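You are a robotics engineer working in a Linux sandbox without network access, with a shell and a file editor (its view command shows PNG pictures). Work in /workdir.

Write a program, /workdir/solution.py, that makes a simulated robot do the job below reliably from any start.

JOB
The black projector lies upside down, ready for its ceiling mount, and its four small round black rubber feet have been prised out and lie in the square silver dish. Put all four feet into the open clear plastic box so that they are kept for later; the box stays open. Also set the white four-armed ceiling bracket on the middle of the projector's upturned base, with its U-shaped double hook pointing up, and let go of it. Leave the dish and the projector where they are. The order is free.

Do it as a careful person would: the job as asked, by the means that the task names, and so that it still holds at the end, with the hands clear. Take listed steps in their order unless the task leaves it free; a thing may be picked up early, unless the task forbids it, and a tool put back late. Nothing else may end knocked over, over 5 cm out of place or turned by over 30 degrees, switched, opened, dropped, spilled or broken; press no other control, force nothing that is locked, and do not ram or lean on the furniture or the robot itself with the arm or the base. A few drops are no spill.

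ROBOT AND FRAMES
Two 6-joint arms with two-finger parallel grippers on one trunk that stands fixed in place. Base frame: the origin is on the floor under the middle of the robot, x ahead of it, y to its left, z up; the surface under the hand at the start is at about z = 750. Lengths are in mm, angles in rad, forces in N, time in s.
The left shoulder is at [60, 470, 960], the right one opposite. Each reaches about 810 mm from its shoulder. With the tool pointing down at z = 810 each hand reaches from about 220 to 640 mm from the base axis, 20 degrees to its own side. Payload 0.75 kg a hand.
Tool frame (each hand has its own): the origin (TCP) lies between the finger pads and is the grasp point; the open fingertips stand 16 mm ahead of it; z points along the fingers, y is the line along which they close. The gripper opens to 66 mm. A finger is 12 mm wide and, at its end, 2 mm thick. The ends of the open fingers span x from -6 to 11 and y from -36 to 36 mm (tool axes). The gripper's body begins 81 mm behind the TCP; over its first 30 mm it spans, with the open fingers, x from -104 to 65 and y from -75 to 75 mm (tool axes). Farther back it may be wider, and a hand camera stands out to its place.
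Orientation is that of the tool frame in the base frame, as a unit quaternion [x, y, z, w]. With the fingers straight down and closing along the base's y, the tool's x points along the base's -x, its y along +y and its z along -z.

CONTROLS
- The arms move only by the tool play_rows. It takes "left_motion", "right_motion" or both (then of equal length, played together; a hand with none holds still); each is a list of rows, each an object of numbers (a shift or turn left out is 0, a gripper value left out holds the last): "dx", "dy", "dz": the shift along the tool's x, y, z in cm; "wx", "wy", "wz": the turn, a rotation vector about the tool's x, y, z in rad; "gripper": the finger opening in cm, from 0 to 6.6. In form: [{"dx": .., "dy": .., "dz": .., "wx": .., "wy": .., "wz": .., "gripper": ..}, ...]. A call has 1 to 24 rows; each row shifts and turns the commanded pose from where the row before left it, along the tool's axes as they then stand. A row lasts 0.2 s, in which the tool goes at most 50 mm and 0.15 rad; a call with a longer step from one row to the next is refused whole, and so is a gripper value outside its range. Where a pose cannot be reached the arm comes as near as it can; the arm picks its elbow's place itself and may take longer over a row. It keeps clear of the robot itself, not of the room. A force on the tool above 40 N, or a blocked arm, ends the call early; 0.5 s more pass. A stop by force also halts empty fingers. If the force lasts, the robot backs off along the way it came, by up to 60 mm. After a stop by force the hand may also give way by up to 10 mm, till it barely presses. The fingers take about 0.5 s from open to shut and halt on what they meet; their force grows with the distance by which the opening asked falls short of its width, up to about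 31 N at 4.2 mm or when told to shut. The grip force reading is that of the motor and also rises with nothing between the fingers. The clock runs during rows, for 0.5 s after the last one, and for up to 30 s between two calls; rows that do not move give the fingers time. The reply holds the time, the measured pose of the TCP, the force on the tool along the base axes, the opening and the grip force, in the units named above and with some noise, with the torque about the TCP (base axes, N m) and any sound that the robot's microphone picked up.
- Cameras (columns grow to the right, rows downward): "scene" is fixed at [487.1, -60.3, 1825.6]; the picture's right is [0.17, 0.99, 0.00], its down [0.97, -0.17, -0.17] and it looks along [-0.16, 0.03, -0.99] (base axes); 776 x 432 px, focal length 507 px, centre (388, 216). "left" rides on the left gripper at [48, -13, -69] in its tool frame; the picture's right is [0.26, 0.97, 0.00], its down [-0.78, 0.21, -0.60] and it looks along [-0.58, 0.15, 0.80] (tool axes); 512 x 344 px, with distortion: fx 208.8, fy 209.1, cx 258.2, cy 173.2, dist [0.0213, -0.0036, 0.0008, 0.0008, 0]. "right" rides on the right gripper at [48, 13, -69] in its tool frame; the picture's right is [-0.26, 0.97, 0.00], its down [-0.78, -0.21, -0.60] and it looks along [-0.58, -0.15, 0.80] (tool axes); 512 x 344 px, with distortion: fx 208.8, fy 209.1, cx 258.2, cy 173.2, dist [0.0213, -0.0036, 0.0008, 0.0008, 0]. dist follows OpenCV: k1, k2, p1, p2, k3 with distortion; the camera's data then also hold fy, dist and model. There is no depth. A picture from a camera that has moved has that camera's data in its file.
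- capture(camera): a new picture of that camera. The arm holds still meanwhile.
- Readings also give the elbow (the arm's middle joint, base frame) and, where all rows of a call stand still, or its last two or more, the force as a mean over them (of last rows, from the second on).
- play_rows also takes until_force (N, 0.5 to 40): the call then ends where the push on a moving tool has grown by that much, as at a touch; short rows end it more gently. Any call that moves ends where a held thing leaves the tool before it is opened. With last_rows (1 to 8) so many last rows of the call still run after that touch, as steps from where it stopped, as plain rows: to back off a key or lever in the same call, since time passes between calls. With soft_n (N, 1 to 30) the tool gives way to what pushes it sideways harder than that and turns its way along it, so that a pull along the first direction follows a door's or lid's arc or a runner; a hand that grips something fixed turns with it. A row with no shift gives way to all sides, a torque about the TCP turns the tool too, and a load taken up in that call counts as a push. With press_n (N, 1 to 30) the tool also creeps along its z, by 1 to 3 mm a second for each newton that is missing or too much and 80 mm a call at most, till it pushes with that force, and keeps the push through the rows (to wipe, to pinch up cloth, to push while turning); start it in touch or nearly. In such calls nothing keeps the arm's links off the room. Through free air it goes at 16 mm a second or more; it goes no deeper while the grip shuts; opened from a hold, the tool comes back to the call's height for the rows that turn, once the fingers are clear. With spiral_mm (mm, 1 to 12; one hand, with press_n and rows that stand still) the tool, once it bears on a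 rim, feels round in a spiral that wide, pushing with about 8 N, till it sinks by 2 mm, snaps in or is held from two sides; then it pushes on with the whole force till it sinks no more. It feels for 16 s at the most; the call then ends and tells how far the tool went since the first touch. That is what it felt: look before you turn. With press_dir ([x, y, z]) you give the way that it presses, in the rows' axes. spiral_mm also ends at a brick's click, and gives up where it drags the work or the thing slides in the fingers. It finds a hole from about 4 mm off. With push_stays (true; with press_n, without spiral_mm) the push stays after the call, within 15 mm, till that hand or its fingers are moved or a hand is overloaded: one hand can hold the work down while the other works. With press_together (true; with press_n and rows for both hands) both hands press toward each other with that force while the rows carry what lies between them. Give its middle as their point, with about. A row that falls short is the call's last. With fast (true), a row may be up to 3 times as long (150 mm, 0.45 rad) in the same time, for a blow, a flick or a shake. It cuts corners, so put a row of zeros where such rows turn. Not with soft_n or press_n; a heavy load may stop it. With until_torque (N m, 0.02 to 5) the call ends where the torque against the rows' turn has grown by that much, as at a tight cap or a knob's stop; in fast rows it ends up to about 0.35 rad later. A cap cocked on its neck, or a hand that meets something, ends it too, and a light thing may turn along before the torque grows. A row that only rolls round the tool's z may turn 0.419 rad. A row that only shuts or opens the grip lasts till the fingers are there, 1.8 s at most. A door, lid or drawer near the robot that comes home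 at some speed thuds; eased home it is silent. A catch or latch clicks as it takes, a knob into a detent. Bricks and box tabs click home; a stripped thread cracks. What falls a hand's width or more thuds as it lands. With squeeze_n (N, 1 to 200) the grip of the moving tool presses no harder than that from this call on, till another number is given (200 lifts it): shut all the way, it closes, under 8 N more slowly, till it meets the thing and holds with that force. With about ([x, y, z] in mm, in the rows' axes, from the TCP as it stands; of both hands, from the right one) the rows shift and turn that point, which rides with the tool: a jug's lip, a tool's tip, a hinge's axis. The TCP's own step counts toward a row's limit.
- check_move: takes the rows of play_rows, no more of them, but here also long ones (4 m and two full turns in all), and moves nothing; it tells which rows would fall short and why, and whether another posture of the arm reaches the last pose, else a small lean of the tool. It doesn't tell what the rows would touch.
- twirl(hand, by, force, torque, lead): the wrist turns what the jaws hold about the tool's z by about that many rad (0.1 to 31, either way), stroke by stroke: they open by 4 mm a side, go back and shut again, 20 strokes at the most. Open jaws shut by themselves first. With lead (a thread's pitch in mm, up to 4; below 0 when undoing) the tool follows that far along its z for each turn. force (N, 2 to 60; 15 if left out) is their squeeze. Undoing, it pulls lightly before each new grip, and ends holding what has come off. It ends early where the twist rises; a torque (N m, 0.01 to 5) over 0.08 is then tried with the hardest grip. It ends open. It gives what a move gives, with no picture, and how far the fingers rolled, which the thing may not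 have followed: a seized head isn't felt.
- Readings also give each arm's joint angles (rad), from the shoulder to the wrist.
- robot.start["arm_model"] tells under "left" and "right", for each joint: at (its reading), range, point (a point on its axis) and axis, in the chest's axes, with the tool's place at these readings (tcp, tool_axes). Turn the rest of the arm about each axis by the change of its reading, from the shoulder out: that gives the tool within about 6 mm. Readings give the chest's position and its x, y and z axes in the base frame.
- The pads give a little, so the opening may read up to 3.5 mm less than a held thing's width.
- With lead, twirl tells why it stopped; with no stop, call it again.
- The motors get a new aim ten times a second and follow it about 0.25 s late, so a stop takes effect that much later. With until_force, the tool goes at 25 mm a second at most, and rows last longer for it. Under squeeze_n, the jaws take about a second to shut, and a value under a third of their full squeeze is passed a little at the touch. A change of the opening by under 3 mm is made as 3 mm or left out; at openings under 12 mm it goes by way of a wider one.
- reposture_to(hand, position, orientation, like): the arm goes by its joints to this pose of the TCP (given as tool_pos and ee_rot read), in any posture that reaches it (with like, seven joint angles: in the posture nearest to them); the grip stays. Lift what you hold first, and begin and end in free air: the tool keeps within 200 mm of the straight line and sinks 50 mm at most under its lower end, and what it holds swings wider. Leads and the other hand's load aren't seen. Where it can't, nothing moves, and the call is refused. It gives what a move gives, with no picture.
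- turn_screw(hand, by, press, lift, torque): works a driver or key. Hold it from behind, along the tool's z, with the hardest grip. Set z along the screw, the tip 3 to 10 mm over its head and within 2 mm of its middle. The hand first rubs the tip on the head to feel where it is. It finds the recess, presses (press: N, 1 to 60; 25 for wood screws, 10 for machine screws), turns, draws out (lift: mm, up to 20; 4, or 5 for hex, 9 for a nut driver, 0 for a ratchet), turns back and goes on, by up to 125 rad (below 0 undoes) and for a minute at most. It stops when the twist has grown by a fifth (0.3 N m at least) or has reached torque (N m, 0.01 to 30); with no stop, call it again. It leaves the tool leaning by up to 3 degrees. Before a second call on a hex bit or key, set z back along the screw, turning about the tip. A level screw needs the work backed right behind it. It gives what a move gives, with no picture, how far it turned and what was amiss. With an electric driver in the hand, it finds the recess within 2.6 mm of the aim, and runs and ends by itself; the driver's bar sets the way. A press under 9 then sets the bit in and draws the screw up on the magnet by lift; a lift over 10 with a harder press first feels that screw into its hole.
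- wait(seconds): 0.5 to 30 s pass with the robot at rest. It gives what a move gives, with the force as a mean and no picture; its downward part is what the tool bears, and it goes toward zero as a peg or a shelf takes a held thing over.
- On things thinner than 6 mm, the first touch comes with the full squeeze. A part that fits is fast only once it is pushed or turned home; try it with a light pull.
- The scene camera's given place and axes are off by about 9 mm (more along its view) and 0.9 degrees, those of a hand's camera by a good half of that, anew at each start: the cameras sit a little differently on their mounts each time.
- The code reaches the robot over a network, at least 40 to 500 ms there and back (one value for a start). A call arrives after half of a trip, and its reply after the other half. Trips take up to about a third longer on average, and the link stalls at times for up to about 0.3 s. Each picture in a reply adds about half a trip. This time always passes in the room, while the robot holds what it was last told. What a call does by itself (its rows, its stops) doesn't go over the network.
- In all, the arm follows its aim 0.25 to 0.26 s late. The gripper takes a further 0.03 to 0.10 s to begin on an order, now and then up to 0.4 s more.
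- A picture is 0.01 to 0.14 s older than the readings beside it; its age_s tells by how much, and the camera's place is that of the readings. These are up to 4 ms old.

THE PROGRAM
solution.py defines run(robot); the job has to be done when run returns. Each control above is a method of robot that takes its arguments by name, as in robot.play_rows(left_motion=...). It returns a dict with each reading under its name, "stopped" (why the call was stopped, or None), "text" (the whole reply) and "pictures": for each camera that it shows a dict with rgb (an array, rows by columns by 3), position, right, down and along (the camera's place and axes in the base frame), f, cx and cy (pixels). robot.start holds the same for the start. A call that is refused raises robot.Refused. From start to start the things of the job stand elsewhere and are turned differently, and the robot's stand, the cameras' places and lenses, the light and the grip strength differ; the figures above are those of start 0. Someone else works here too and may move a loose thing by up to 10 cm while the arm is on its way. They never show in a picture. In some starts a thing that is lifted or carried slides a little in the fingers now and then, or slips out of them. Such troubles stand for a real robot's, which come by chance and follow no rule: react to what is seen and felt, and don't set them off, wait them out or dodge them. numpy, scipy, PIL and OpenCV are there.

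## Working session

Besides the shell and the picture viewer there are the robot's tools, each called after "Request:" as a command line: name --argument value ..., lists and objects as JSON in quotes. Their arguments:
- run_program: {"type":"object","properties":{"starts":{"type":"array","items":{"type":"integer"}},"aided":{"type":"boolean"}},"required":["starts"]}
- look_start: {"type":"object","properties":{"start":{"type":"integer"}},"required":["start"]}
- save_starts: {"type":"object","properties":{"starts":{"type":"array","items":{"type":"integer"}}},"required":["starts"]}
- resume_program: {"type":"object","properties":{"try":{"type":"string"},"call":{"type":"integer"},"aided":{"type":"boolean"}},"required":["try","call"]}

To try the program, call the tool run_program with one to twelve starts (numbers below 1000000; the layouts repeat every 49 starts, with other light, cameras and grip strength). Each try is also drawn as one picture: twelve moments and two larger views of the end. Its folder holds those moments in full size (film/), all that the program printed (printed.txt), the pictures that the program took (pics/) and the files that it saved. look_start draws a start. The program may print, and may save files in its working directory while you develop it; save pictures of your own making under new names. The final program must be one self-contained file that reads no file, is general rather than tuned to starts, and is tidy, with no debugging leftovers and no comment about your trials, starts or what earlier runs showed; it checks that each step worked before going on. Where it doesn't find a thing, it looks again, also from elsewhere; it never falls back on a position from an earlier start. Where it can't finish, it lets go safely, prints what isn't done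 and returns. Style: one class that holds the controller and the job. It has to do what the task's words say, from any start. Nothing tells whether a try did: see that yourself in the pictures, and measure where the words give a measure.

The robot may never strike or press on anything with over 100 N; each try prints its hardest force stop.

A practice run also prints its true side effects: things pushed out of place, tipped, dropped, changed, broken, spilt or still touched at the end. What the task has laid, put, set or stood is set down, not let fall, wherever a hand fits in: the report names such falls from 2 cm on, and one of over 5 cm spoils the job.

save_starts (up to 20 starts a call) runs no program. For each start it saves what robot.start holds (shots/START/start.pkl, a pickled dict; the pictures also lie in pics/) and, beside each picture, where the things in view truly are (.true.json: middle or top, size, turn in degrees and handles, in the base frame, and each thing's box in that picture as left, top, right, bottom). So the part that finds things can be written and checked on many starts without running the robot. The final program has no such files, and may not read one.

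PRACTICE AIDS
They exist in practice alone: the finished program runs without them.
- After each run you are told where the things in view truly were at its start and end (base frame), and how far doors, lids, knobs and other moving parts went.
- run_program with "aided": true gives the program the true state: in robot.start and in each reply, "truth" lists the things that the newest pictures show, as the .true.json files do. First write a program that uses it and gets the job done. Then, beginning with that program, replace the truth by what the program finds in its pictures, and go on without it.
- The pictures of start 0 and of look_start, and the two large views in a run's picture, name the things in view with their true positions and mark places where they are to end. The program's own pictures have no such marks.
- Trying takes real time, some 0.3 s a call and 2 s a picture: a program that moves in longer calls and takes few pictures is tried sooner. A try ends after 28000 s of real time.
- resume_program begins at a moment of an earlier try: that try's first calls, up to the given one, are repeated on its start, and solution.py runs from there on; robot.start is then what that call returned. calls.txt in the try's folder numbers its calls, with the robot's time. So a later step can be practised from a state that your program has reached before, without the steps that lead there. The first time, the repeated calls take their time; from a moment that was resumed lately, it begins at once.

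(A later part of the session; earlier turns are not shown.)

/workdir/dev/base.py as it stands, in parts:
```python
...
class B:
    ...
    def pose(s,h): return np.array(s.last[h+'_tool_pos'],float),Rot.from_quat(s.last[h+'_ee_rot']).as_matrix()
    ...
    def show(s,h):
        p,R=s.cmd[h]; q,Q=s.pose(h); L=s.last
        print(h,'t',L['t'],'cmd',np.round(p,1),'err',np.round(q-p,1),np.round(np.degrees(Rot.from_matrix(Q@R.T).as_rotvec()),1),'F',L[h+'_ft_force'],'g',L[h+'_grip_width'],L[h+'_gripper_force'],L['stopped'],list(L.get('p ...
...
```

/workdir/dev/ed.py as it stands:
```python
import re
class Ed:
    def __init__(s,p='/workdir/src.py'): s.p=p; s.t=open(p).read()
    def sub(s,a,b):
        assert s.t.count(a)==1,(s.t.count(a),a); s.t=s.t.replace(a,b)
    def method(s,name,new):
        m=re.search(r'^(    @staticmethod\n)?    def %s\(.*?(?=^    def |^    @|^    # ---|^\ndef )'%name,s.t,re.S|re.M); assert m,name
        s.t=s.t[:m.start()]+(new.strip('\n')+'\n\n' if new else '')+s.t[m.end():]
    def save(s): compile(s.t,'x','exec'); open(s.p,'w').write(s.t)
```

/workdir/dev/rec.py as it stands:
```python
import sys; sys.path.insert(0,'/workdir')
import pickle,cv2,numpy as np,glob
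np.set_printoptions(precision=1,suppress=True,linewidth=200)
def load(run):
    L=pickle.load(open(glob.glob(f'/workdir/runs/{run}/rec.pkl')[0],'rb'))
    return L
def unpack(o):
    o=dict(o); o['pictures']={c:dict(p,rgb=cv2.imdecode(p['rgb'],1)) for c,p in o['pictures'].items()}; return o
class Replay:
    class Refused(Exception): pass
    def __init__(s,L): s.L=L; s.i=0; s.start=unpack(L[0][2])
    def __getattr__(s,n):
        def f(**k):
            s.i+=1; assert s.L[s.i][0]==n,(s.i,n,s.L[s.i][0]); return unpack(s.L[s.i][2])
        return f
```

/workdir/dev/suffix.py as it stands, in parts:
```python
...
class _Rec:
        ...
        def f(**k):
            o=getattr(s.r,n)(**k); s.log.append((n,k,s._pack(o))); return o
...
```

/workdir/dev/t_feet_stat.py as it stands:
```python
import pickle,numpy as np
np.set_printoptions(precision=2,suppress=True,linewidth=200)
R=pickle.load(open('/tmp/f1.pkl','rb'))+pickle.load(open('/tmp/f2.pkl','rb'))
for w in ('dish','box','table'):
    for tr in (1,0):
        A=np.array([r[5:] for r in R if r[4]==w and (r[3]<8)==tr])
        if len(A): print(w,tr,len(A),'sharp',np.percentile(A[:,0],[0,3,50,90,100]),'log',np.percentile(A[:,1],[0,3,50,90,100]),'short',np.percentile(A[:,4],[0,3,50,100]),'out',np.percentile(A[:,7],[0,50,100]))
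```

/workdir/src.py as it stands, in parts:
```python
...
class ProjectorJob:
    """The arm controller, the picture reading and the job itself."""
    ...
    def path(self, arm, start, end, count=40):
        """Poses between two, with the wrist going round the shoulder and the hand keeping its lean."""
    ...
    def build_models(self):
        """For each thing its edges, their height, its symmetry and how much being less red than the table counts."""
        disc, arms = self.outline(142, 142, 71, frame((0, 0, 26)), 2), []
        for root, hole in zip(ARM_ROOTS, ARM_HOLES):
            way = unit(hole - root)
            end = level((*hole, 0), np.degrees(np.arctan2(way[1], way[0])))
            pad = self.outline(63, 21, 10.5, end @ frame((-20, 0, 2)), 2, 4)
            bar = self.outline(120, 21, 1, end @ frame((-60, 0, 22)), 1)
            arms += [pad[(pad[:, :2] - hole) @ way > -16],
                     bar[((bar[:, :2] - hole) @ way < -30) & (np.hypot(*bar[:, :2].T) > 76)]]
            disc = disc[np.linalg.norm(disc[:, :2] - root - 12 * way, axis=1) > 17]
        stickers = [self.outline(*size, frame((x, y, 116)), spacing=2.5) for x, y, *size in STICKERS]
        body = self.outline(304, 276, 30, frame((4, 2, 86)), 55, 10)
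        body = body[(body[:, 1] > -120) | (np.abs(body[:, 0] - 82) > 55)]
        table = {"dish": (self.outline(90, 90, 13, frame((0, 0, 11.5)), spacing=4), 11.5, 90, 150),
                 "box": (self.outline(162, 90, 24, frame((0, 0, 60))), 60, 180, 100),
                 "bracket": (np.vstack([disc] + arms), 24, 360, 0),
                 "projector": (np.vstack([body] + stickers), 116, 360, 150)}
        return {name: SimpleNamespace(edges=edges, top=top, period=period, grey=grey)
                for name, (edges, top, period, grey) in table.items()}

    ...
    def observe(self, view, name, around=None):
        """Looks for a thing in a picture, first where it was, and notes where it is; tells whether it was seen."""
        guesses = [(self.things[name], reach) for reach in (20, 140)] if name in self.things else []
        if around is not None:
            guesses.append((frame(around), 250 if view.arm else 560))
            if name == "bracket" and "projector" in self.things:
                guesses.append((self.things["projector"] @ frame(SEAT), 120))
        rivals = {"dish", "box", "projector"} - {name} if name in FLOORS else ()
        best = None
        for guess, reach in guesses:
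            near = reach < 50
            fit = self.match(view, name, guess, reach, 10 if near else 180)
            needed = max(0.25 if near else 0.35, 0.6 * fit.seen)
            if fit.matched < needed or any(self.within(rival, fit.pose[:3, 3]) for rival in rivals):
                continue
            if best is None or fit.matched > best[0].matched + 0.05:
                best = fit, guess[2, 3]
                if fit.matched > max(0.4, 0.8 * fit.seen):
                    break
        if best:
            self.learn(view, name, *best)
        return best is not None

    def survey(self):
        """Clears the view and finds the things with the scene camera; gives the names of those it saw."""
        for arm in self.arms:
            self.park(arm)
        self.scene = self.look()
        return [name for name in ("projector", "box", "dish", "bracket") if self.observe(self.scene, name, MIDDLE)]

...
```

```bash
cd /workdir && cat > /tmp/t.py <<'EOF'
import sys; sys.path.insert(0,'/workdir/dev')
from t_pick import *
from src import *
class One:
    def __init__(s,st): s.start=st
    def capture(s,camera): return s.next
for run in '018_start17 018_start9 018_start31 018_start19'.split():
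    L=load(run); R=One(unpack(L[0][2])); J=ProjectorJob(R)
    i=[i for i,x in enumerate(L) if x[0]=='capture'][0]; R.next=unpack(L[i][2]); J.reading=L[i-1][2]
    for a in J.arms: a.parked=True
    m=J.match; out=[]
    def g(v,n,*a): f=m(v,n,*a); out.append('%s %.2f/%.2f %s'%(n,f.matched,f.seen,f.pose[:2,3].round())); return f
    J.match=g; print(run,J.survey(),out)
EOF
python3 /tmp/t.py; grep -n "def survey" -A8 src.py; sed -n 15,28p dev/t_feet.py
```

```text
018_start17 ['projector', 'box', 'dish', 'bracket'] ['projector 0.90/1.00 [448. 224.]', 'box 1.00/1.00 [ 370. -189.]', 'dish 0.92/1.00 [339. -63.]', 'bracket 0.98/1.00 [ 572. -162.]']
018_start9 ['projector', 'box', 'dish', 'bracket'] ['projector 0.91/1.00 [404. 302.]', 'box 1.00/1.00 [ 254. -312.]', 'dish 0.67/1.00 [275. -53.]', 'bracket 1.00/1.00 [ 507. -155.]']
018_start31 ['projector', 'box', 'dish', 'bracket'] ['projector 0.86/1.00 [590. 222.]', 'box 1.00/1.00 [ 373. -414.]', 'dish 0.96/1.00 [386. -99.]', 'bracket 0.98/1.00 [ 617. -200.]']
018_start19 ['projector', 'box', 'bracket'] ['projector 0.74/0.91 [382. 277.]', 'box 1.00/1.00 [ 379. -189.]', 'dish 0.57/1.00 [327. -17.]', 'bracket 0.98/1.00 [ 558. -112.]']
685:    def survey(self):
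686-        """Clears the view and finds the things with the scene camera; gives the names of those it saw."""
687-        for arm in self.arms:
688-            self.park(arm)
689-        self.scene = self.look()
690-        return [name for name in ("projector", "box", "dish", "bracket") if self.observe(self.scene, name, MIDDLE)]
691-
692-    def find(self, *names):
693-        """Finds the things with the scene camera, or else with the hands' cameras; tells whether all were seen."""
rows=[]
for run in sys.argv[2:]:
    L=load(run); R=One(unpack(L[0][2])); J=ProjectorJob(R)
    for i,(f,k,o) in enumerate(L[:140]):
        if f!='capture': J.reading=o; continue
        R.next=unpack(o)
        if k['camera']=='scene':
            if len(J.things)<4:
                for a in J.arms: a.parked=True
                J.survey()
            continue
        a=J.arms[k['camera']=='left']; v=J.look(a); p=J.tool(a)[:3,3]
        n=min(('dish','box','bracket'),key=lambda n:np.linalg.norm(J.things[n][:2,3]-p[:2]))
        if not J.observe(v,n): continue
```

```bash
cd /workdir && python3 - <<'EOF'
import sys; sys.path.insert(0,'/workdir/dev')
from ed import Ed
e=Ed()
e.sub('0.35, 0.6 * fit.seen)','0.35, self.models[name].share * fit.seen)')
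e.sub('''"""For each thing its edges, their height, its symmetry and how much being less red than the table counts."""''','''"""For each thing its edges, their height, its symmetry, how much it counts to be less red than the table,
        and the share of its edges that a picture has to show."""''')
e.sub('11.5, 90, 150)','11.5, 90, 150, 0.5)'); e.sub('60, 180, 100)','60, 180, 100, 0.6)'); e.sub('24, 360, 0)','24, 360, 0, 0.6)'); e.sub('116, 360, 150)','116, 360, 150, 0.6)')
e.sub('''        return {name: SimpleNamespace(edges=edges, top=top, period=period, grey=grey)
                for name, (edges, top, period, grey) in table.items()}''','''        return {name: SimpleNamespace(edges=edges, top=top, period=period, grey=grey, share=share)
                for name, (edges, top, period, grey, share) in table.items()}''')
e.save()
EOF
export OMP_NUM_THREADS=1; python3 dev/t_feet.py /tmp/f1.pkl 018_start17 018_start9 018_start31 018_start19; python3 dev/t_feet_stat.py
```

```text
dish 1 199 sharp [0.33 0.37 0.53 0.67 0.78] log [0.31 0.39 0.58 0.85 0.97] short [ 6.83  9.81 10.63 11.58] out [-37.03 -26.52 -16.94]
dish 0 26 sharp [0.04 0.07 0.34 0.68 2.14] log [0.05 0.06 0.19 0.53 0.97] short [ 5.96  6.29  9.   12.51] out [-35.2  -11.83  -1.29]
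box 1 87 sharp [0.35 0.36 0.49 0.57 0.66] log [0.25 0.28 0.46 0.55 0.6 ] short [ 5.75  9.01 10.25 10.63] out [ 83.71 187.36 297.48]
box 0 12 sharp [0.12 0.15 0.48 0.53 0.55] log [0.06 0.08 0.5  0.55 0.56] short [ 8.26  8.7  10.32 11.92] out [174.99 194.83 213.49]
table 0 3 sharp [0.11 0.11 0.12 0.14 0.14] log [0.06 0.07 0.11 0.12 0.12] short [ 5.53  5.78  9.66 11.76] out [  3.99   5.29 156.5 ]
```

```bash
cd /workdir; wc -l src.py; sed -n 1,400p src.py
```

```text
1072 src.py
"""Puts four rubber feet into the clear box and sets the ceiling bracket on the upturned projector.

Lengths are in mm, poses are 4 x 4 matrices in the base frame, yaws and leans are in degrees.
"""
from contextlib import suppress
from types import SimpleNamespace

import cv2
import numpy as np
from scipy.ndimage import map_coordinates
from scipy.spatial import cKDTree
from scipy.spatial.transform import Rotation

TABLE = 750.0
MIDDLE = np.array([450, 0, TABLE])
FEET = 4

# The arms. Joints: waist, shoulder, elbow, forearm roll, wrist bend, wrist roll.
SIDES = {"right": -1, "left": 1}
UPPER_ARM, FOREARM, HAND, CRANK = 305.8, 300.0, 199.7, 0.196
LIMITS = np.array([[-2.0, -1.6, 0.42, -2.6, 0.1, -2.95], [2.0, 2.0, 2.75, 2.6, 2.17, 2.95]])
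# How far a command has to lead a joint that turns backward or forward, and what each mm of reach adds to that,
# without and with the bracket in the hand.
LAG = np.array([[-2, 0, -8, -3, -6, -2], [2, 4, 3, 3, 5, 4]]) / 1e3
LAG_PER_REACH = np.array([[[0, -86, -10, 0, 0, 0], [0, -15, -9, 0, 0, 0]],
                          [[0, -118, -14, 0, 0, 0], [0, -28, -13, 0, 0, 0]]]) / 1e6
STRENGTH = 1115.0  # the greatest lever at which a shoulder lifts the bracket
WIDE, NARROW = 66.0, 22.0
TIP = np.array([4.45, 0, 16.3])

# The things, each in a frame under its middle.
FLOORS = {"dish": 4.0, "box": 3.0}
BOX_SPOTS = ((24, -3), (-24, 3), (8, 4), (-8, -4))
ARM_ROOTS = np.array([[41.6, 40.0], [44.5, -39.6], [-41.6, -39.4], [-44.8, 40.0]])
ARM_HOLES = np.array([[113.0, 61.4], [129.8, -62.0], [-124.5, -65.4], [-130.0, 62.0]])
HOOK_GRIP, HOOK_YAW, HOOK_WIDTH = (0, 0, 52), 113.8, 38.0
SEAT = (2, 14, 112)
STICKERS = ((5, 83, 13, 13, 6.5), (92.5, 102, 13, 13, 6.5), (3, 50.5, 45, 13, 3), (-7, -73.5, 22, 15, 7.5))
# Rounded blocks: x, y, length, width, corner radius, height.
BLOCKS = {"dish": ((0, 0, 90, 90, 13, 12),),
          "box": ((0, 0, 162, 90, 24, 61),),
          "bracket": ((0, 0, 142, 142, 71, 28), (0, 0, 50, 50, 25, 80)),
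          "projector": ((4, 2, 308, 280, 30, 98), (2, 14, 270, 210, 20, 116), (82, -108, 96, 116, 8, 120))}


def frame(position=(0, 0, 0), turn=(0, 0, 0)):
    """Poses from positions and rotation vectors."""
    position, turn = np.broadcast_arrays(np.asarray(position, float), np.asarray(turn, float))
    pose = np.tile(np.eye(4), position.shape[:-1] + (1, 1))
    pose[..., :3, :3] = Rotation.from_rotvec(turn.reshape(-1, 3).copy()).as_matrix().reshape(turn.shape + (3,))
    pose[..., :3, 3] = position
    return pose


def level(position, yaw):
    return frame(position, np.multiply.outer(np.radians(yaw), [0, 0, 1]))


def raised(pose, height):
    return frame((0, 0, height)) @ pose


def change(start, end):
    """Shift and rotation vector from one pose to another, in the axes of the first."""
    step = np.linalg.inv(start) @ end
    return np.r_[step[:3, 3], Rotation.from_matrix(step[:3, :3]).as_rotvec()]


def apply(pose, points):
    moved = np.asarray(points, float) @ np.swapaxes(pose[..., :3, :3], -1, -2)
    return moved + (pose[:3, 3] if pose.ndim == 2 else pose[..., None, :3, 3])


def yaw_of(pose):
    return np.degrees(np.arctan2(pose[1, 0] - pose[0, 1], pose[0, 0] + pose[1, 1]))


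def wrap(angle, period=360):
    return (angle + period / 2) % period - period / 2


def unit(vectors):
    return vectors / (np.linalg.norm(vectors, axis=-1, keepdims=True) + 1e-9)


def combinations(*choices):
    return [axis.ravel() for axis in np.meshgrid(*choices, indexing="ij")]


DOWN = frame(turn=(0, np.pi, 0))


class ProjectorJob:
    """The arm controller, the picture reading and the job itself."""

    def __init__(self, robot):
        self.robot = robot
        self.reading = robot.start
        self.models = self.build_models()
        self.arms = [self.build_arm(name) for name in SIDES]
        self.things = {}
        self.scene = None
        self.feet_in_box = 0
        self.missed_spots = []
        self.seated = False
        # A Kalman filter holds the joints' offsets, the scene camera's error and the things' places.
        self.errors = np.zeros((3, 6))
        joints = np.radians([1.3, 1.0, 1.3, 3.5, 2.2, 3.5])
        self.doubt = np.diag(np.r_[joints, joints, 7, 7, 14, np.radians([0.7] * 3), np.zeros(3 * len(BLOCKS))] ** 2)

    # ------------------------------------------------------------------ kinematics

    def build_arm(self, name):
        shoulder = np.add(self.reading["arm_model"][name]["point"][1], self.reading["chest position"])
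        arm = SimpleNamespace(name=name, index=list(SIDES).index(name), side=SIDES[name], shoulder=shoulder,
                              command=None, parked=False, extra_lag=np.zeros((2, 2, 6)), caution=6.0,
                              mount_share=0.0, taken_at=None)
        picture = self.reading["pictures"][name]
        arm.given_mount = arm.mount = np.linalg.inv(self.forward(arm, self.joints(arm))) @ self.given_pose(picture)
        arm.brightest = np.float32(picture["rgb"]).max(-1)
        return arm

    def joints(self, arm):
        angles = np.delete(self.reading[arm.name + "_joint angles"], 2)
        return angles * [-arm.side, 1, 1, -arm.side, 1, -arm.side] + [0, CRANK, -CRANK, 0, 0, 0]

    def tool(self, arm):
        """Where the hand truly is, as far as the pictures have shown."""
        return self.forward(arm, self.joints(arm) + self.errors[arm.index])

    def opening(self, arm):
        return self.reading[arm.name + "_grip_width"]

    @staticmethod
    def forward(arm, joints):
        pose = frame(arm.shoulder)
        for angle, axis, length in zip(joints.T, (2, 1, 1, 2, 1, 2), (0, UPPER_ARM, FOREARM, 0, HAND, 0)):
            pose = pose @ frame(turn=np.multiply.outer(angle, np.eye(3)[axis])) @ frame((0, 0, length))
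        return pose

    @staticmethod
    def inverse(arm, poses, loaded=False):
        """Joint angles with the elbow up; a pose that is too far is drawn in toward the shoulder."""
        x, y, z = (poses[..., :3, 3] - HAND * poses[..., :3, 2] - arm.shoulder).T
        stretch = (x * x + y * y + z * z - UPPER_ARM ** 2 - FOREARM ** 2) / (2 * UPPER_ARM * FOREARM)
        waist, elbow = np.arctan2(y, x), np.arccos(np.clip(stretch, -1, 0.76 if loaded else 0.9))
        shoulder = np.arctan2(np.hypot(x, y), z) - np.arctan2(np.sin(elbow), UPPER_ARM / FOREARM + np.cos(elbow))
        undo = frame(turn=np.multiply.outer(shoulder + elbow, [0, -1, 0])) @ level((0, 0, 0), -np.degrees(waist))
        wrist = undo @ poses
        return np.stack([waist, shoulder, elbow, np.arctan2(wrist[..., 1, 2], wrist[..., 0, 2]),
                         np.arccos(np.clip(wrist[..., 2, 2], -1, 1)),
                         np.arctan2(wrist[..., 2, 1], -wrist[..., 2, 0])], -1)

    def strain(self, arm, poses):
        """0 for a pose that the arm takes with ease, more near its limits, infinite beyond them."""
        waist, _, elbow, forearm, bend, roll = self.inverse(arm, poses).T
        room = np.array([(elbow - 0.46) / 0.3, (2.65 - elbow) / 0.2, (bend - 0.25) / 0.3, (2.1 - bend) / 0.2,
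                         (2.4 - abs(forearm)) / 0.8, (2.8 - abs(roll)) / 0.8, (1.8 - abs(waist)) / 0.2])
        return self.shortfall(room).sum(0)

    @staticmethod
    def shortfall(room):
        return np.where(room < 0, np.inf, np.clip(1 - room, 0, 1) ** 2)

    @staticmethod
    def hand_pose(point, yaw, lean=0.0, toward=None, grip=TIP):
        """The pose that brings the tool's point `grip` to `point`, fingers down but leaning toward a heading."""
        heading = np.radians(yaw if toward is None else toward)
        axis = np.stack([np.sin(heading), -np.cos(heading), 0 * heading], -1)
        leaning = frame(point, axis * np.radians(lean)[..., None])
        return leaning @ level((0, 0, 0), yaw) @ DOWN @ frame(-np.asarray(grip))

    @staticmethod
    def heading(arm, point):
        return np.degrees(np.arctan2(point[1] - arm.shoulder[1], point[0] - arm.shoulder[0]))

    @staticmethod
    def reach(arm, poses):
        return np.linalg.norm(poses[..., :2, 3] - arm.shoulder[:2], axis=-1)

    def lever(self, arm, poses):
        """A measure of the torque on the shoulder with the bracket in the hand."""
        elbow = UPPER_ARM * np.sin(self.inverse(arm, poses)[..., 1])
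        return 0.17 * elbow + 0.78 * self.reach(arm, poses @ frame((0, 0, -HAND))) + self.reach(arm, poses)

    def lifting_strain(self, arm, poses):
        """A stretched arm is too weak for the bracket, and the friction in its joints reads as a great force."""
        weakness = self.shortfall((STRENGTH - self.lever(arm, poses)) / 120)
        stretch = self.shortfall((self.inverse(arm, raised(poses, 120))[..., 2] - 0.66) / 0.36)
        return arm.caution * (weakness + stretch / 3)

    def path(self, arm, start, end, count=40):
        """Poses between two, with the wrist going round the shoulder and the hand keeping its lean."""
        ends = []
        for pose in (start, end):
            wrist, yaw = apply(pose, (0, 0, -HAND)), yaw_of(pose @ DOWN)
            heading = self.heading(arm, wrist)
            ends.append([heading, np.hypot(*(wrist - arm.shoulder)[:2]), wrist[2] - arm.shoulder[2],
                         wrap(yaw - heading), *change(level(wrist, yaw), pose @ DOWN)[3:]])
        steps = np.linspace(*ends, count)
        return (level(arm.shoulder, steps[:, 0]) @ level(steps[:, [1, 1, 2]] * [1, 0, 1], steps[:, 3])
                @ frame(turn=steps[:, 4:]) @ DOWN @ frame((0, 0, HAND)))

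    # ------------------------------------------------------------------ motion

    def sync(self, arm):
        """Commands the arm to where it stands, so that the pose on which the rows build is known."""
        command = np.clip(self.joints(arm), *LIMITS)
        pose = self.forward(arm, command)
        with suppress(self.robot.Refused):
            self.reading = self.robot.reposture_to(
                hand=arm.name, position=pose[:3, 3].tolist(), like=list(self.reading[arm.name + "_joint angles"]),
                orientation=Rotation.from_matrix(pose[:3, :3]).as_quat().tolist())
        arm.command = command

    def play(self, arm, rows):
        """Plays rows; raises InterruptedError if they are cut short."""
        arm.parked = False
        for first in range(0, len(rows), 24):
            try:
                self.reading = self.robot.play_rows(**{arm.name + "_motion": rows[first:first + 24]})
                trouble = self.reading["stopped"] or next((key for key in self.reading if "out of reach" in key), None)
            except self.robot.Refused as refusal:
                trouble = repr(refusal)
            if trouble:
                arm.command = None
                raise InterruptedError(trouble)

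    def rows_along(self, arm, commands, speed):
        """Rows that lead evenly through a series of joint commands; a heavily loaded shoulder turns slowly."""
        poses = self.forward(arm, commands)
        steps = np.array([change(a, b) for a, b in zip(poses, poses[1:])])
        shares = np.maximum(np.linalg.norm(steps[:, :3], axis=1), 330 * np.linalg.norm(steps[:, 3:], axis=1)) / speed
        if self.holds_bracket(arm):
            shoulder_speed = np.interp(self.lever(arm, poses[1:]), (880, 1000), (0.06, 0.012))
            shares = np.maximum(shares, np.abs(np.diff(commands[:, 1])) / shoulder_speed)
        along = np.r_[0, np.cumsum(shares + 1e-6)]
        stops = np.linspace(0, along[-1], int(along[-1]) + 2)
        poses = self.forward(arm, np.stack([np.interp(stops, along, joint) for joint in commands.T], 1))
        return [dict(zip(("dx", "dy", "dz", "wx", "wy", "wz"), (change(a, b) / [10, 10, 10, 1, 1, 1]).tolist()))
                for a, b in zip(poses, poses[1:])]

    def move(self, arm, *goals, speed=36.0, opening=None, free=True):
        """Moves through the goals. Each joint is led by the lag of its friction, which is refined in free air."""
        if arm.command is None:
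            self.sync(arm)
        poses = np.vstack([self.path(arm, a, b) for a, b in zip((self.tool(arm),) + goals, goals)])
        loaded = int(self.holds_bracket(arm))
        angles = np.clip(np.unwrap(self.inverse(arm, poses, loaded), axis=0) - self.errors[arm.index], *LIMITS)
        forward, commands = np.full(6, 0.5), [arm.command]
        for before, after, reach in zip(angles, angles[1:], self.reach(arm, poses)):
            lag = LAG + LAG_PER_REACH[loaded] * reach + arm.extra_lag[loaded]
            forward = np.clip(forward + (after - before) / 0.003, 0, 1)
            commands.append(after + lag[0] * (1 - forward) + lag[1] * forward)
        arm.command = angles[-1] + lag.mean(0)
        rows = self.rows_along(arm, np.array(commands), speed) + [{"dx": 0.0}] * 2
        rows += self.rows_along(arm, np.array([commands[-1], arm.command]), 36.0)
        if opening is not None:
            rows[0]["gripper"] = opening / 10
        self.play(arm, rows)
        if free:
            short = np.clip(angles[-1] - self.joints(arm), -0.02, 0.02)
            arm.extra_lag[loaded] += short * (0.15 + 0.35 * np.array([1 - forward, forward]))
            arm.extra_lag = np.clip(arm.extra_lag, -0.04, 0.04)

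    def settle(self, arm, goal, within):
        """Repeats a short move till the hand is at the goal; raises InterruptedError if it does not get near."""
        for _ in range(5):
            if self.miss(arm, goal) < within:
                return
            self.move(arm, goal, speed=15.0)
        if self.miss(arm, goal) > 3 * within:
            raise InterruptedError("the hand does not get to its place")

    def miss(self, arm, goal):
        reachable = self.forward(arm, self.inverse(arm, goal, self.holds_bracket(arm)))
        step = change(reachable @ frame(TIP), self.tool(arm) @ frame(TIP))
        return np.linalg.norm(np.r_[goal[:3, :3] @ step[:3] * [1, 1, 0.4], 50 * step[3:]])

    def travel(self, arm, goal, opening=None):
        """Goes to the goal over whatever stands between."""
        self.move(arm, *self.overpass(arm, goal, self.hand_points(WIDE), BLOCKS), goal, opening=opening)

    def lift(self, arm, height):
        self.move(arm, raised(self.tool(arm), height), speed=20.0)

    def height_over(self, arm, goal):
        return self.tool(arm)[2, 3] - goal[2, 3]

    def lower(self, arm, goal):
        """Goes down to the goal in stages; raises InterruptedError if something is in the way."""
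        height = self.height_over(arm, goal)
        for above in np.linspace(height, 0, 2 + int(abs(height) / 25))[1:]:
            self.move(arm, raised(goal, above), speed=10.0, free=False)
            if self.height_over(arm, goal) > above + 8 or self.miss(arm, raised(goal, above)) > 9:
                raise InterruptedError("something is in the way below the hand")

    def touch_down(self, arm, goal, start, give):
        """Steps down from `start` above the goal and on past it, till the shoulder is held back by `give` rad."""
        give *= self.reach(arm, goal)
        for above in np.arange(start, -8 - give, -0.5 * give):
            self.move(arm, raised(goal, above), speed=10.0, free=False)
            if self.height_over(arm, goal) > above + give:
                break

    def grip(self, arm, opening):
        self.play(arm, [{"gripper": opening / 10}, {"dx": 0.0}])
        return self.opening(arm)

    def park(self, arm):
        if not arm.parked:
            rest = self.hand_pose(arm.shoulder + [200, 140 * arm.side, 90], 20 * arm.side)
            start = self.tool(arm)
            self.move(arm, raised(start, max(0, TABLE + 190 - start[2, 3])), rest)
            arm.parked = True

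    def holds_foot(self, arm):
        return arm.taken_at is not None and 1.5 < self.opening(arm) < 13

    def holds_bracket(self, arm):
        return arm.taken_at is not None and 28 < self.opening(arm) < 50

    def carried(self, arm, name="bracket"):
        """The pose in the tool frame of a thing that has come along since the grip."""
        return np.linalg.inv(arm.taken_at) @ self.things[name]

    def let_go(self, arm):
        arm.taken_at = None
        self.grip(arm, WIDE if self.opening(arm) > NARROW + 3 else NARROW - 4)
        self.lift(arm, 75)

    def free_hand(self, arm):
        """Puts what the hand holds back where it was taken, or else straight down, lets go and draws the hand up."""
        with suppress(InterruptedError):
            if arm.taken_at is not None and np.linalg.norm((self.tool(arm) - arm.taken_at)[:2, 3]) > 25:
                if self.holds_bracket(arm):
                    self.carry_over(arm, arm.taken_at)
                elif self.holds_foot(arm):
                    self.travel(arm, raised(arm.taken_at, 25))
            if self.holds_foot(arm):
                self.lower(arm, raised(arm.taken_at, 2))
        for _ in range(3):
            with suppress(InterruptedError):
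                if self.holds_bracket(arm):
                    height = (self.tool(arm) @ self.carried(arm))[2, 3] - TABLE
                    self.touch_down(arm, raised(self.tool(arm), -height), height - 5, 0.016)
                self.let_go(arm)
                return

    def attempt(self, step, *args):
        """Does a step and gives its result; where a motion is cut short, frees the hands and gives None."""
        try:
            return step(*args)
        except InterruptedError as trouble:
            print(f"{step.__name__} was cut short: {trouble}")
            for arm in self.arms:
                if not arm.parked:
                    self.free_hand(arm)
            return None

    # ------------------------------------------------------------------ room to move

    def outside(self, name, points, block=0):
        """How far the points lie outside a block of a thing, seen from above."""
        if name not in self.things:
            return np.full(np.shape(points)[:-1], np.inf)
        x, y, length, width, radius, _ = BLOCKS[name][block]
        local = apply(np.linalg.inv(self.things[name]), points)[..., :2]
        over = np.abs(local - [x, y]) - [length / 2 - radius, width / 2 - radius]
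        return np.linalg.norm(np.maximum(over, 0), axis=-1) + np.minimum(over.max(-1), 0) - radius

    def blocks(self, names):
        """The name, number and top of each block of the named things."""
        return [(name, k, self.things[name][2, 3] + block[5])
                for name in names if name in self.things for k, block in enumerate(BLOCKS[name])]

    def within(self, name, point):
        return self.outside(name, point) < 0

    def gap(self, points, names):
        """The distance of the points from the named things."""
        gaps = [np.maximum(self.outside(name, points, k), points[..., 2] - top) for name, k, top in self.blocks(names)]
        return np.min(gaps + [np.full(points.shape[:-1], np.inf)], 0)

    def overpass(self, arm, goal, points, names):
        """The hand's pose and its goal, both raised so that points that ride with it pass over the named things."""
        poses = self.path(arm, self.tool(arm), goal)
        swept = apply(poses, points)
        tops = [np.where(self.outside(name, swept, k) < 30, top, TABLE) for name, k, top in self.blocks(names)]
        height = (np.max(tops, 0, initial=TABLE + 25) + 30 + poses[:, 2:3, 3] - swept[..., 2]).max()
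        return [raised(pose, max(0, height - pose[2, 3])) for pose in (poses[0], goal)]

    @staticmethod
    def hand_points(opening):
        """Points round the gripper, its camera and its fingers; the last one lies between the fingertips."""
        rings = [((-20, 20), opening / 2 + 28, -40), ((-8, 14), opening / 2 + 11, -5), ((65,), 35, -56),
                 ((-104, -70), 30, -81), ((-35, 35), 75, -81), ((65,), 35, -111), ((-35, 35), 75, -111),
                 ((-40, 40), 40, -160)]
        return [(x, side * y, z) for xs, y, z in rings for x in xs for side in (-1, 0, 1)] + [TIP]
```

```bash
cd /workdir; sed -n 400,760p src.py
```

```text
    def crowding(self, poses, opening, names):
        """0 where the hand has room beside the named things, more as it nears them, infinite where it hits."""
        return self.shortfall((self.gap(apply(poses, self.hand_points(opening)[:-1]), names).min(-1) - 3) / 20)

    def best_pose(self, arm, poses, cost, opening, names):
        """The cheapest pose that the arm can take without hitting the named things, or None."""
        cost = cost + self.strain(arm, poses) + self.crowding(poses, opening, names)
        return poses[cost.argmin()] if np.isfinite(cost.min()) else None

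    # ------------------------------------------------------------------ pictures

    @staticmethod
    def given_pose(picture):
        u, _, v = np.linalg.svd(np.array([picture["right"], picture["down"], picture["along"]], float).T)
        pose = frame(picture["position"])
        pose[:3, :3] = u @ v
        return pose

    def look(self, arm=None):
        """A new picture from a hand's camera, or from the scene camera."""
        camera = arm.name if arm else "scene"
        picture = self.robot.capture(camera=camera)["pictures"][camera]
        red, green, blue = cv2.split(cv2.GaussianBlur(np.asarray(picture["rgb"], np.float32), (0, 0), 0.6))
        view = SimpleNamespace(
            arm=arm, index=arm.index if arm else 2, given=self.given_pose(picture),
            focal=np.array([picture["f"], picture.get("fy", picture["f"])]), centre=(picture["cx"], picture["cy"]),
            dist=picture.get("dist", np.zeros(5)), light=np.maximum(red, blue), pale=green - 0.45 * red,
            redness=(red - green) / (red + 20), clear=np.ones(red.shape, np.uint8))
        if arm:
            view.joints = self.inverse(arm, view.given @ np.linalg.inv(arm.given_mount))
            if self.opening(arm) > WIDE - 1 and arm.mount_share < 0.85:
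                self.find_mount(view)
            self.hide_fingers(view)
        view.clear[cv2.dilate(np.uint8(blue > 1.3 * red + 25), np.ones((9, 9))) > 0] = 0
        view.pose = self.camera_pose(view, self.errors[view.index])
        if not arm:
            self.hide_arms(view)
        return view

    def camera_pose(self, view, error):
        if view.arm:
            return self.forward(view.arm, view.joints + error) @ view.arm.mount
        return view.given @ frame(error[:3], error[3:])

    @staticmethod
    def project(view, points):
        local = (points - view.pose[:3, 3]) @ view.pose[:3, :3]
        x, y = (local[..., axis] / np.maximum(local[..., 2], 1.0) for axis in (0, 1))
        k1, k2, p1, p2 = view.dist[:4]
        r = np.minimum(x * x + y * y, 4)
        gain = 1 + k1 * r + k2 * r * r + np.clip(2 * p1 * y + 2 * p2 * x, -0.1, 0.1)
        return np.stack([x * gain + p2 * r, y * gain + p1 * r], -1) * view.focal + view.centre

    @staticmethod
    def sample(image, pixels, mode="nearest"):
        return map_coordinates(image, [pixels[..., 1], pixels[..., 0]], np.float32, order=1, mode=mode)

    @staticmethod
    def cast(view, points, height):
        """Where the camera's rays through the points meet a level plane."""
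        eye = view.pose[:3, 3]
        return eye + (points - eye) * (height - eye[2]) / (points - eye)[..., 2:]

    @staticmethod
    def ground(centre, half, step):
        x, y = step * np.mgrid[-half:half + 1, -half:half + 1]
        return np.stack([x, y, 0 * x], -1) + centre

    def overhead(self, view, image, ground):
        """The image laid onto a level grid of points, and where it is seen."""
        pixels = self.project(view, ground)
        return self.sample(image, pixels), self.sample(view.clear, pixels, "constant") > 0.99

    def edges_in(self, view, pose, points, tangents):
        """The pixels of edge points, and the outward direction at each."""
        pixels = self.project(view, apply(pose, points))
        return pixels, unit(self.project(view, apply(pose, points + 0.2 * tangents)) - pixels)[:, ::-1] * [-1, 1]

    def fit_edges(self, view, image, points, tangents, pose, spread, bloom=0.0):
        """Moves edges, bright inside, onto those of the image, as far as the covariance `spread` lets them."""
        def moved(by):
            return pose @ frame(by[:3], by[3:])

        shift, stiffness = np.zeros(6), np.linalg.inv(spread)
        for window in (10, 7, 5, 3, 2, 2) if view.arm else (4, 3, 2, 2):
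            pixels, across = self.edges_in(view, moved(shift), points, tangents)
            offsets = np.arange(-window, window + 0.01, 0.2)
            line = pixels[:, None] + offsets[:, None] * across[:, None]
            clear = self.sample(view.clear, line, "constant") > 0.99
            drop = (self.sample(image, line - across[:, None]) - self.sample(image, line + across[:, None])) * clear
            found = pixels + across * offsets[(drop * (1 - 0.4 * (offsets / window) ** 2)).argmax(1), None]
            seen = clear[:, len(offsets) // 2]
            strong = seen & (drop.max(1) > 7)
            for _ in range(3):
                now, *near = (self.project(view, apply(moved(shift + 1e-4 * e), points)) for e in np.eye(7, 6, -1))
                miss = ((found - now) * across).sum(1) - bloom
                slope = ((near - now) * across).sum(-1) * 1e4
                weighted = slope * strong / (miss ** 2 + (window / 3) ** 2) / 4
                shift += np.linalg.solve(weighted @ slope.T + stiffness, weighted @ miss - stiffness @ shift)
        fall = [self.sample(image, found - 1.5 * e) - self.sample(image, found + 1.5 * e) for e in np.eye(2)]
        matched = strong & (np.abs(miss) < 1.3) & ((unit(np.stack(fall, 1)) * across).sum(1) > 0.9)
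        return SimpleNamespace(pose=moved(shift), seen=seen.mean(), matched=matched.mean(),
                               noise=np.linalg.inv(weighted @ slope.T + 1e-3 * stiffness))

    def find_mount(self, view):
        """Finds how the camera sits on the hand from the open fingers, which stay dark while the background changes."""
        arm, points, tangents = view.arm, [], []
        image = arm.brightest = np.maximum(arm.brightest, view.light)
        outline = (((-0.63, 0), (-0.358, 0.097, -1), np.linspace(2, 45, 16), 1),
                   ((9.57, 0), (-0.358, 0.097, -1), np.linspace(25, 45, 6), 1),
                   ((9.46, 1), (0.19, 0.462, -1), np.linspace(14, 45, 12), -1),
                   ((9.53, 0), (0.358, 0, -1), (1, 2, 3), -1),
                   ((TIP[0], 0), (1, 0, 0), np.linspace(-3.5, 3.5, 10), -1))
        for side in (-1, 1):
            for (x, y), way, stops, sense in outline:
                way = np.multiply(way, [1, side, 1])
                points += [[x, side * (self.opening(arm) / 2 + y), TIP[2]] + stop * way for stop in stops]
                tangents += [side * sense * way] * len(stops)
        view.pose = arm.given_mount
        eye = view.pose[:3, 3]
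        points, tangents = np.array(points), np.array(tangents)
        across = self.edges_in(view, frame(), points, tangents)[1]
        shifts = np.mgrid[-15:16, -15:16, -30:31:1.5].reshape(3, -1).T @ view.pose[:3, :3].T
        pixels = self.project(view, points + shifts[:, None])
        rise = self.sample(image, pixels + 2.5 * across) - self.sample(image, pixels - 2.5 * across)
        start = frame(eye + shifts[np.clip(rise, -10, 25).sum(1).argmax()])
        fit = self.fit_edges(view, -image, points - eye, tangents, start, np.diag([4.0] * 3 + [0.005] * 3) ** 2)
        if fit.matched > max(arm.mount_share, 0.65):
            arm.mount, arm.mount_share = frame(eye) @ np.linalg.inv(fit.pose) @ arm.given_mount, fit.matched

    def hide_fingers(self, view):
        view.pose = view.arm.mount
        inner = self.opening(view.arm) / 2
        cuts = [[(x, inner + y, TIP[2] - back) for x in (-0.7 - 0.36 * back, 9.6 + 0.2 * back) for y in (0, thick)]
                for back, thick in ((0, 2), (15, 8), (30, 15), (45, 23), (55, 45), (65, 60), (75, 60))]
        for side in (-1, 1):
            for near, far in zip(cuts, cuts[1:]):
                corners = self.project(view, np.multiply(near + far, [1, side, 1]))
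                cv2.fillConvexPoly(view.clear, cv2.convexHull(np.int32(corners.round())), 0)
        view.clear = cv2.erode(view.clear, np.ones((7, 7)))

    def hide_arms(self, view):
        for arm in self.arms:
            if not arm.parked:
                links = [self.reading[arm.name + "_elbow"], *apply(self.tool(arm), [(0, 0, -HAND), (0, 0, -80)])]
                cv2.polylines(view.clear, [np.int32(self.project(view, np.array(links)))], False, 0, 56)

    # ------------------------------------------------------------------ finding things

    @staticmethod
    def outline(length, width, radius, pose, wall=0.0, spacing=5.0):
        """Edge points of a rounded rectangle: place, outward normal and the depth of the wall below."""
        angles = np.linspace(0, np.pi / 2, 12) + np.pi / 2 * np.arange(4)[:, None]
        corners = np.array([[1, 1], [-1, 1], [-1, -1], [1, -1]]) * [length / 2 - radius, width / 2 - radius]
        normals = np.stack([np.cos(angles), np.sin(angles)], -1)
        ring = np.concatenate([corners[:, None] + radius * normals, normals], -1).reshape(-1, 4)
        ring = np.vstack([ring, ring[:1]])
        along = np.r_[0, np.cumsum(np.linalg.norm(np.diff(ring[:, :2], axis=0), axis=1))]
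        stops = np.linspace(0, along[-1], int(along[-1] / spacing), endpoint=False)
        x, y, nx, ny = (np.interp(stops, along, column) for column in ring.T)
        return np.c_[apply(pose, np.c_[x, y, 0 * x]), np.c_[nx, ny, 0 * x] @ pose[:3, :3].T, wall + 0 * x]

    def build_models(self):
        """For each thing its edges, their height, its symmetry, how much it counts to be less red than the table,
        and the share of its edges that a picture has to show."""
        disc, arms = self.outline(142, 142, 71, frame((0, 0, 26)), 2), []
        for root, hole in zip(ARM_ROOTS, ARM_HOLES):
            way = unit(hole - root)
            end = level((*hole, 0), np.degrees(np.arctan2(way[1], way[0])))
            pad = self.outline(63, 21, 10.5, end @ frame((-20, 0, 2)), 2, 4)
            bar = self.outline(120, 21, 1, end @ frame((-60, 0, 22)), 1)
            arms += [pad[(pad[:, :2] - hole) @ way > -16],
                     bar[((bar[:, :2] - hole) @ way < -30) & (np.hypot(*bar[:, :2].T) > 76)]]
            disc = disc[np.linalg.norm(disc[:, :2] - root - 12 * way, axis=1) > 17]
        stickers = [self.outline(*size, frame((x, y, 116)), spacing=2.5) for x, y, *size in STICKERS]
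        body = self.outline(304, 276, 30, frame((4, 2, 86)), 55, 10)
        body = body[(body[:, 1] > -120) | (np.abs(body[:, 0] - 82) > 55)]
        table = {"dish": (self.outline(90, 90, 13, frame((0, 0, 11.5)), spacing=4), 11.5, 90, 150, 0.5),
                 "box": (self.outline(162, 90, 24, frame((0, 0, 60))), 60, 180, 100, 0.6),
                 "bracket": (np.vstack([disc] + arms), 24, 360, 0, 0.6),
                 "projector": (np.vstack([body] + stickers), 116, 360, 150, 0.6)}
        return {name: SimpleNamespace(edges=edges, top=top, period=period, grey=grey, share=share)
                for name, (edges, top, period, grey, share) in table.items()}

    @staticmethod
    def silhouette(view, model, pose):
        """The model's edge points as this camera sees them: a wall that faces it shows its lower edge."""
        points, normals = model.edges[:, :3].copy(), model.edges[:, 3:6]
        eye = apply(np.linalg.inv(pose), view.pose[:3, 3])
        points[:, 2] -= model.edges[:, 6] * (((eye - points) * normals).sum(1) > 0)
        return points, normals

    def search(self, view, image, model, guess, reach, swing):
        """The level pose near the guess at which the model's edges agree best with those of the image."""
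        step, centre = 3.0, guess[:3, 3] + [0, 0, model.top]
        size, span = int(1.3 * np.hypot(*model.edges[:, :2].T).max() / step), int(reach / step)
        flat, seen = self.overhead(view, image, self.ground(centre, size + span, step))
        slope = np.stack(np.gradient(cv2.GaussianBlur(flat, (0, 0), 1.2)), -1)
        slope *= (cv2.erode(np.uint8(seen), np.ones((3, 3))) / np.sqrt((slope ** 2).sum(-1) + 25))[..., None]
        best, turns = (-np.inf, guess), int(min(swing, model.period / 2) / 5)
        for yaw in yaw_of(guess) + 5 * np.arange(-turns, turns + 1):
            pose = level(guess[:3, 3], yaw)
            points, normals = self.silhouette(view, model, pose)
            cells = np.round((self.cast(view, apply(pose, points), centre[2]) - centre)[:, :2] / step).astype(int)
            template = np.zeros((2 * size + 1, 2 * size + 1, 2), np.float32)
            np.add.at(template, tuple(np.clip(cells + size, 0, 2 * size).T), -normals @ pose[:2, :3].T)
            _, score, _, (j, i) = cv2.minMaxLoc(cv2.matchTemplate(slope, template, cv2.TM_CCORR))
            if score > best[0]:
                best = (score, frame((step * (i - span), step * (j - span), 0)) @ pose)
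        return best[1]

    def sensitivity(self, view, pose):
        """How each of the filter's errors would seem to move a thing at this pose in this picture."""
        effect, error = np.zeros((6, len(self.doubt))), self.errors[view.index]
        for k, nudge in enumerate(1e-4 * np.eye(6)):
            seems = view.pose @ np.linalg.inv(self.camera_pose(view, error + nudge)) @ pose
            effect[:, 6 * view.index + k] = change(pose, seems) * 1e4
        return effect

    def match(self, view, name, guess, reach, swing=180):
        """Searches for a thing round a guess and fits its outline."""
        model = self.models[name]
        view.pose = self.camera_pose(view, self.errors[view.index])
        image = view.pale - model.grey * view.redness
        pose = self.search(view, image, model, guess, reach, swing)
        effect = self.sensitivity(view, pose)
        spread = effect @ self.doubt @ effect.T + np.diag([10, 10, 1.5, 0.01, 0.01, 0.1]) ** 2
        points, normals = self.silhouette(view, model, pose)
        shown = (self.outside("bracket", apply(pose, points)) > 5) | (name != "projector")
        tangents = np.cross([0, 0, 1], normals[shown])
        return self.fit_edges(view, image, points[shown], tangents, pose, spread, 0.4 if view.arm else 0.2)

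    def slot(self, name):
        """Where the filter keeps a thing's x, y and turn."""
        return self.errors.size + 3 * list(BLOCKS).index(name) + np.arange(3)

    def learn(self, view, name, fit, height):
        """Takes a sighting into the filter. A thing that is not where it was has been moved, and starts afresh."""
        slot = self.slot(name)
        noise = fit.noise + np.diag([0.7, 0.7, 1.0, 0.01, 0.01, 0.005]) ** 2 * (1 if view.arm else 4)
        fresh = level((*fit.pose[:2, 3], height), yaw_of(fit.pose))
        for before, drift in [(self.things.get(name), 1.5), (fresh, 100)][name not in self.things:]:
            self.doubt[slot, slot] += np.square([drift, drift, drift / 100])
            effect = self.sensitivity(view, before)
            effect[np.ix_([0, 1, 5], slot)] = before[:3, :3].T
            surprise, spread = change(before, fit.pose), effect @ self.doubt @ effect.T + noise
            oddness = surprise @ np.linalg.solve(spread, surprise)
            if oddness < 20:
                break
        gain = self.doubt @ effect.T @ np.linalg.inv(spread)
        step = gain @ surprise
        self.doubt -= gain @ spread @ gain.T
        self.errors += step[:self.errors.size].reshape(self.errors.shape)
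        self.things[name] = before
        for other, (x, y, turn) in zip(BLOCKS, step[self.errors.size:].reshape(-1, 3)):
            if other in self.things:
                self.things[other] = frame((x, y, 0)) @ self.things[other] @ frame(turn=(0, 0, turn))
        view.pose = self.camera_pose(view, self.errors[view.index])
        if view.arm:
            joints = 6 * view.index + np.arange(6)
            self.doubt[joints, joints] += np.square([0.001, 0.001, 0.002, 0.003, 0.003, 0.003])

    def observe(self, view, name, around=None):
        """Looks for a thing in a picture, first where it was, and notes where it is; tells whether it was seen."""
        guesses = [(self.things[name], reach) for reach in (20, 140)] if name in self.things else []
        if around is not None:
            guesses.append((frame(around), 250 if view.arm else 560))
            if name == "bracket" and "projector" in self.things:
                guesses.append((self.things["projector"] @ frame(SEAT), 120))
        rivals = {"dish", "box", "projector"} - {name} if name in FLOORS else ()
        best = None
        for guess, reach in guesses:
            near = reach < 50
            fit = self.match(view, name, guess, reach, 10 if near else 180)
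            needed = max(0.25 if near else 0.35, self.models[name].share * fit.seen)
            if fit.matched < needed or any(self.within(rival, fit.pose[:3, 3]) for rival in rivals):
                continue
            if best is None or fit.matched > best[0].matched + 0.05:
                best = fit, guess[2, 3]
                if fit.matched > max(0.4, 0.8 * fit.seen):
                    break
        if best:
            self.learn(view, name, *best)
        return best is not None

    def survey(self):
        """Clears the view and finds the things with the scene camera; gives the names of those it saw."""
        for arm in self.arms:
            self.park(arm)
        self.scene = self.look()
        return [name for name in ("projector", "box", "dish", "bracket") if self.observe(self.scene, name, MIDDLE)]

    def find(self, *names):
        """Finds the things with the scene camera, or else with the hands' cameras; tells whether all were seen."""
        missing = set(names) - set(self.survey())
        if missing:
            missing -= set(self.survey())
        for place in MIDDLE + np.outer([-100, -300, 100, 300], [0, 1, 0]):
            if missing:
                arm = self.nearest_arm(place)
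                view = self.look_at(arm, place, (-120, 0, 230), self.heading(arm, place), WIDE)
                missing = {name for name in missing if not (view and self.observe(view, name, place))}
        return not missing

    def look_at(self, arm, point, sight, yaw, opening=None):
        """A picture with `point` at the place `sight` of the tool frame and the hand turned near to yaw, or None."""
        for other in self.arms:
            if other is not arm:
                self.park(other)
        turns, leans = combinations(np.arange(-180, 180, 15), np.arange(0, 41, 5))
        poses = self.hand_pose(point, yaw + turns, leans, self.heading(arm, point), sight)
        cost = np.abs(turns) / 60 + leans / 20
        pose = self.best_pose(arm, poses, cost, opening or self.opening(arm), self.things)
        if pose is None:
            return None
        self.travel(arm, pose, opening)
        return self.look(arm)

    def inspect(self, arm, name, sight, yaw=None, opening=None):
        """Finds a thing with a hand's camera, if need be from other sides; gives the picture that shows it, or None."""
        for turn in (0, 40, -40):
            point = self.things[name][:3, 3] + [0, 0, self.models[name].top]
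            view = self.look_at(arm, point, sight, turn + (self.heading(arm, point) if yaw is None else yaw), opening)
            if view and arm.mount_share > 0 and self.observe(view, name):
                return view
            if turn or not self.observe(self.look(), name):
                self.survey()
        return None

    def feet_in(self, view, centre, reach):
        """The places of the small round black spots that a picture shows round a point."""
        step = 0.5 if view.arm else 1.0
        ground = self.ground((*centre[:2], TABLE + 5), int(reach / step), step)
        light, seen = self.overhead(view, view.light, ground)
        disc = cv2.getStructuringElement(cv2.MORPH_ELLIPSE, (int(20 / step) + 1,) * 2)
        shade = light / (cv2.morphologyEx(light, cv2.MORPH_CLOSE, disc) + 1)
        feet = []
        for limit in (0.62, 0.5, 0.4):
            count, labels, boxes, middles = cv2.connectedComponentsWithStats(np.uint8((shade < limit) & seen))
            for k in range(1, count):
                left, top, wide, high, area = boxes[k]
                if not 35 < area * step ** 2 < 190:
                    continue
                spot = np.argwhere(labels[top:top + high, left:left + wide] == k) + [top, left]
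                short, long = 4 * step * np.sqrt(np.abs(np.linalg.eigvalsh(np.cov(spot.T))))
                place = ground[tuple(spot.T)].mean(0)
                round_ = short > 5.5 and long < 17 and area * step ** 2 > 0.92 * np.pi * short * long / 4
                black = self.sample(view.redness, self.project(view, place[None]))[0] < (0.2 if view.arm else 0.4)
                floor = TABLE + max([0] + [FLOORS[name] for name in FLOORS if self.within(name, place)])
                place = self.cast(view, place, floor + 2.5) - [0, 0, 2.5]
                if round_ and black and all(np.linalg.norm(place - foot) > 7 for foot in feet):
                    feet.append(place)
        return [foot for foot in feet if not self.within("projector", foot) and not self.within("bracket", foot)]

    # ------------------------------------------------------------------ the feet

    def nearest_arm(self, *points):
        return min(self.arms, key=lambda arm: max(np.linalg.norm(point - arm.shoulder) for point in points))

    def in_box(self, foot):
```

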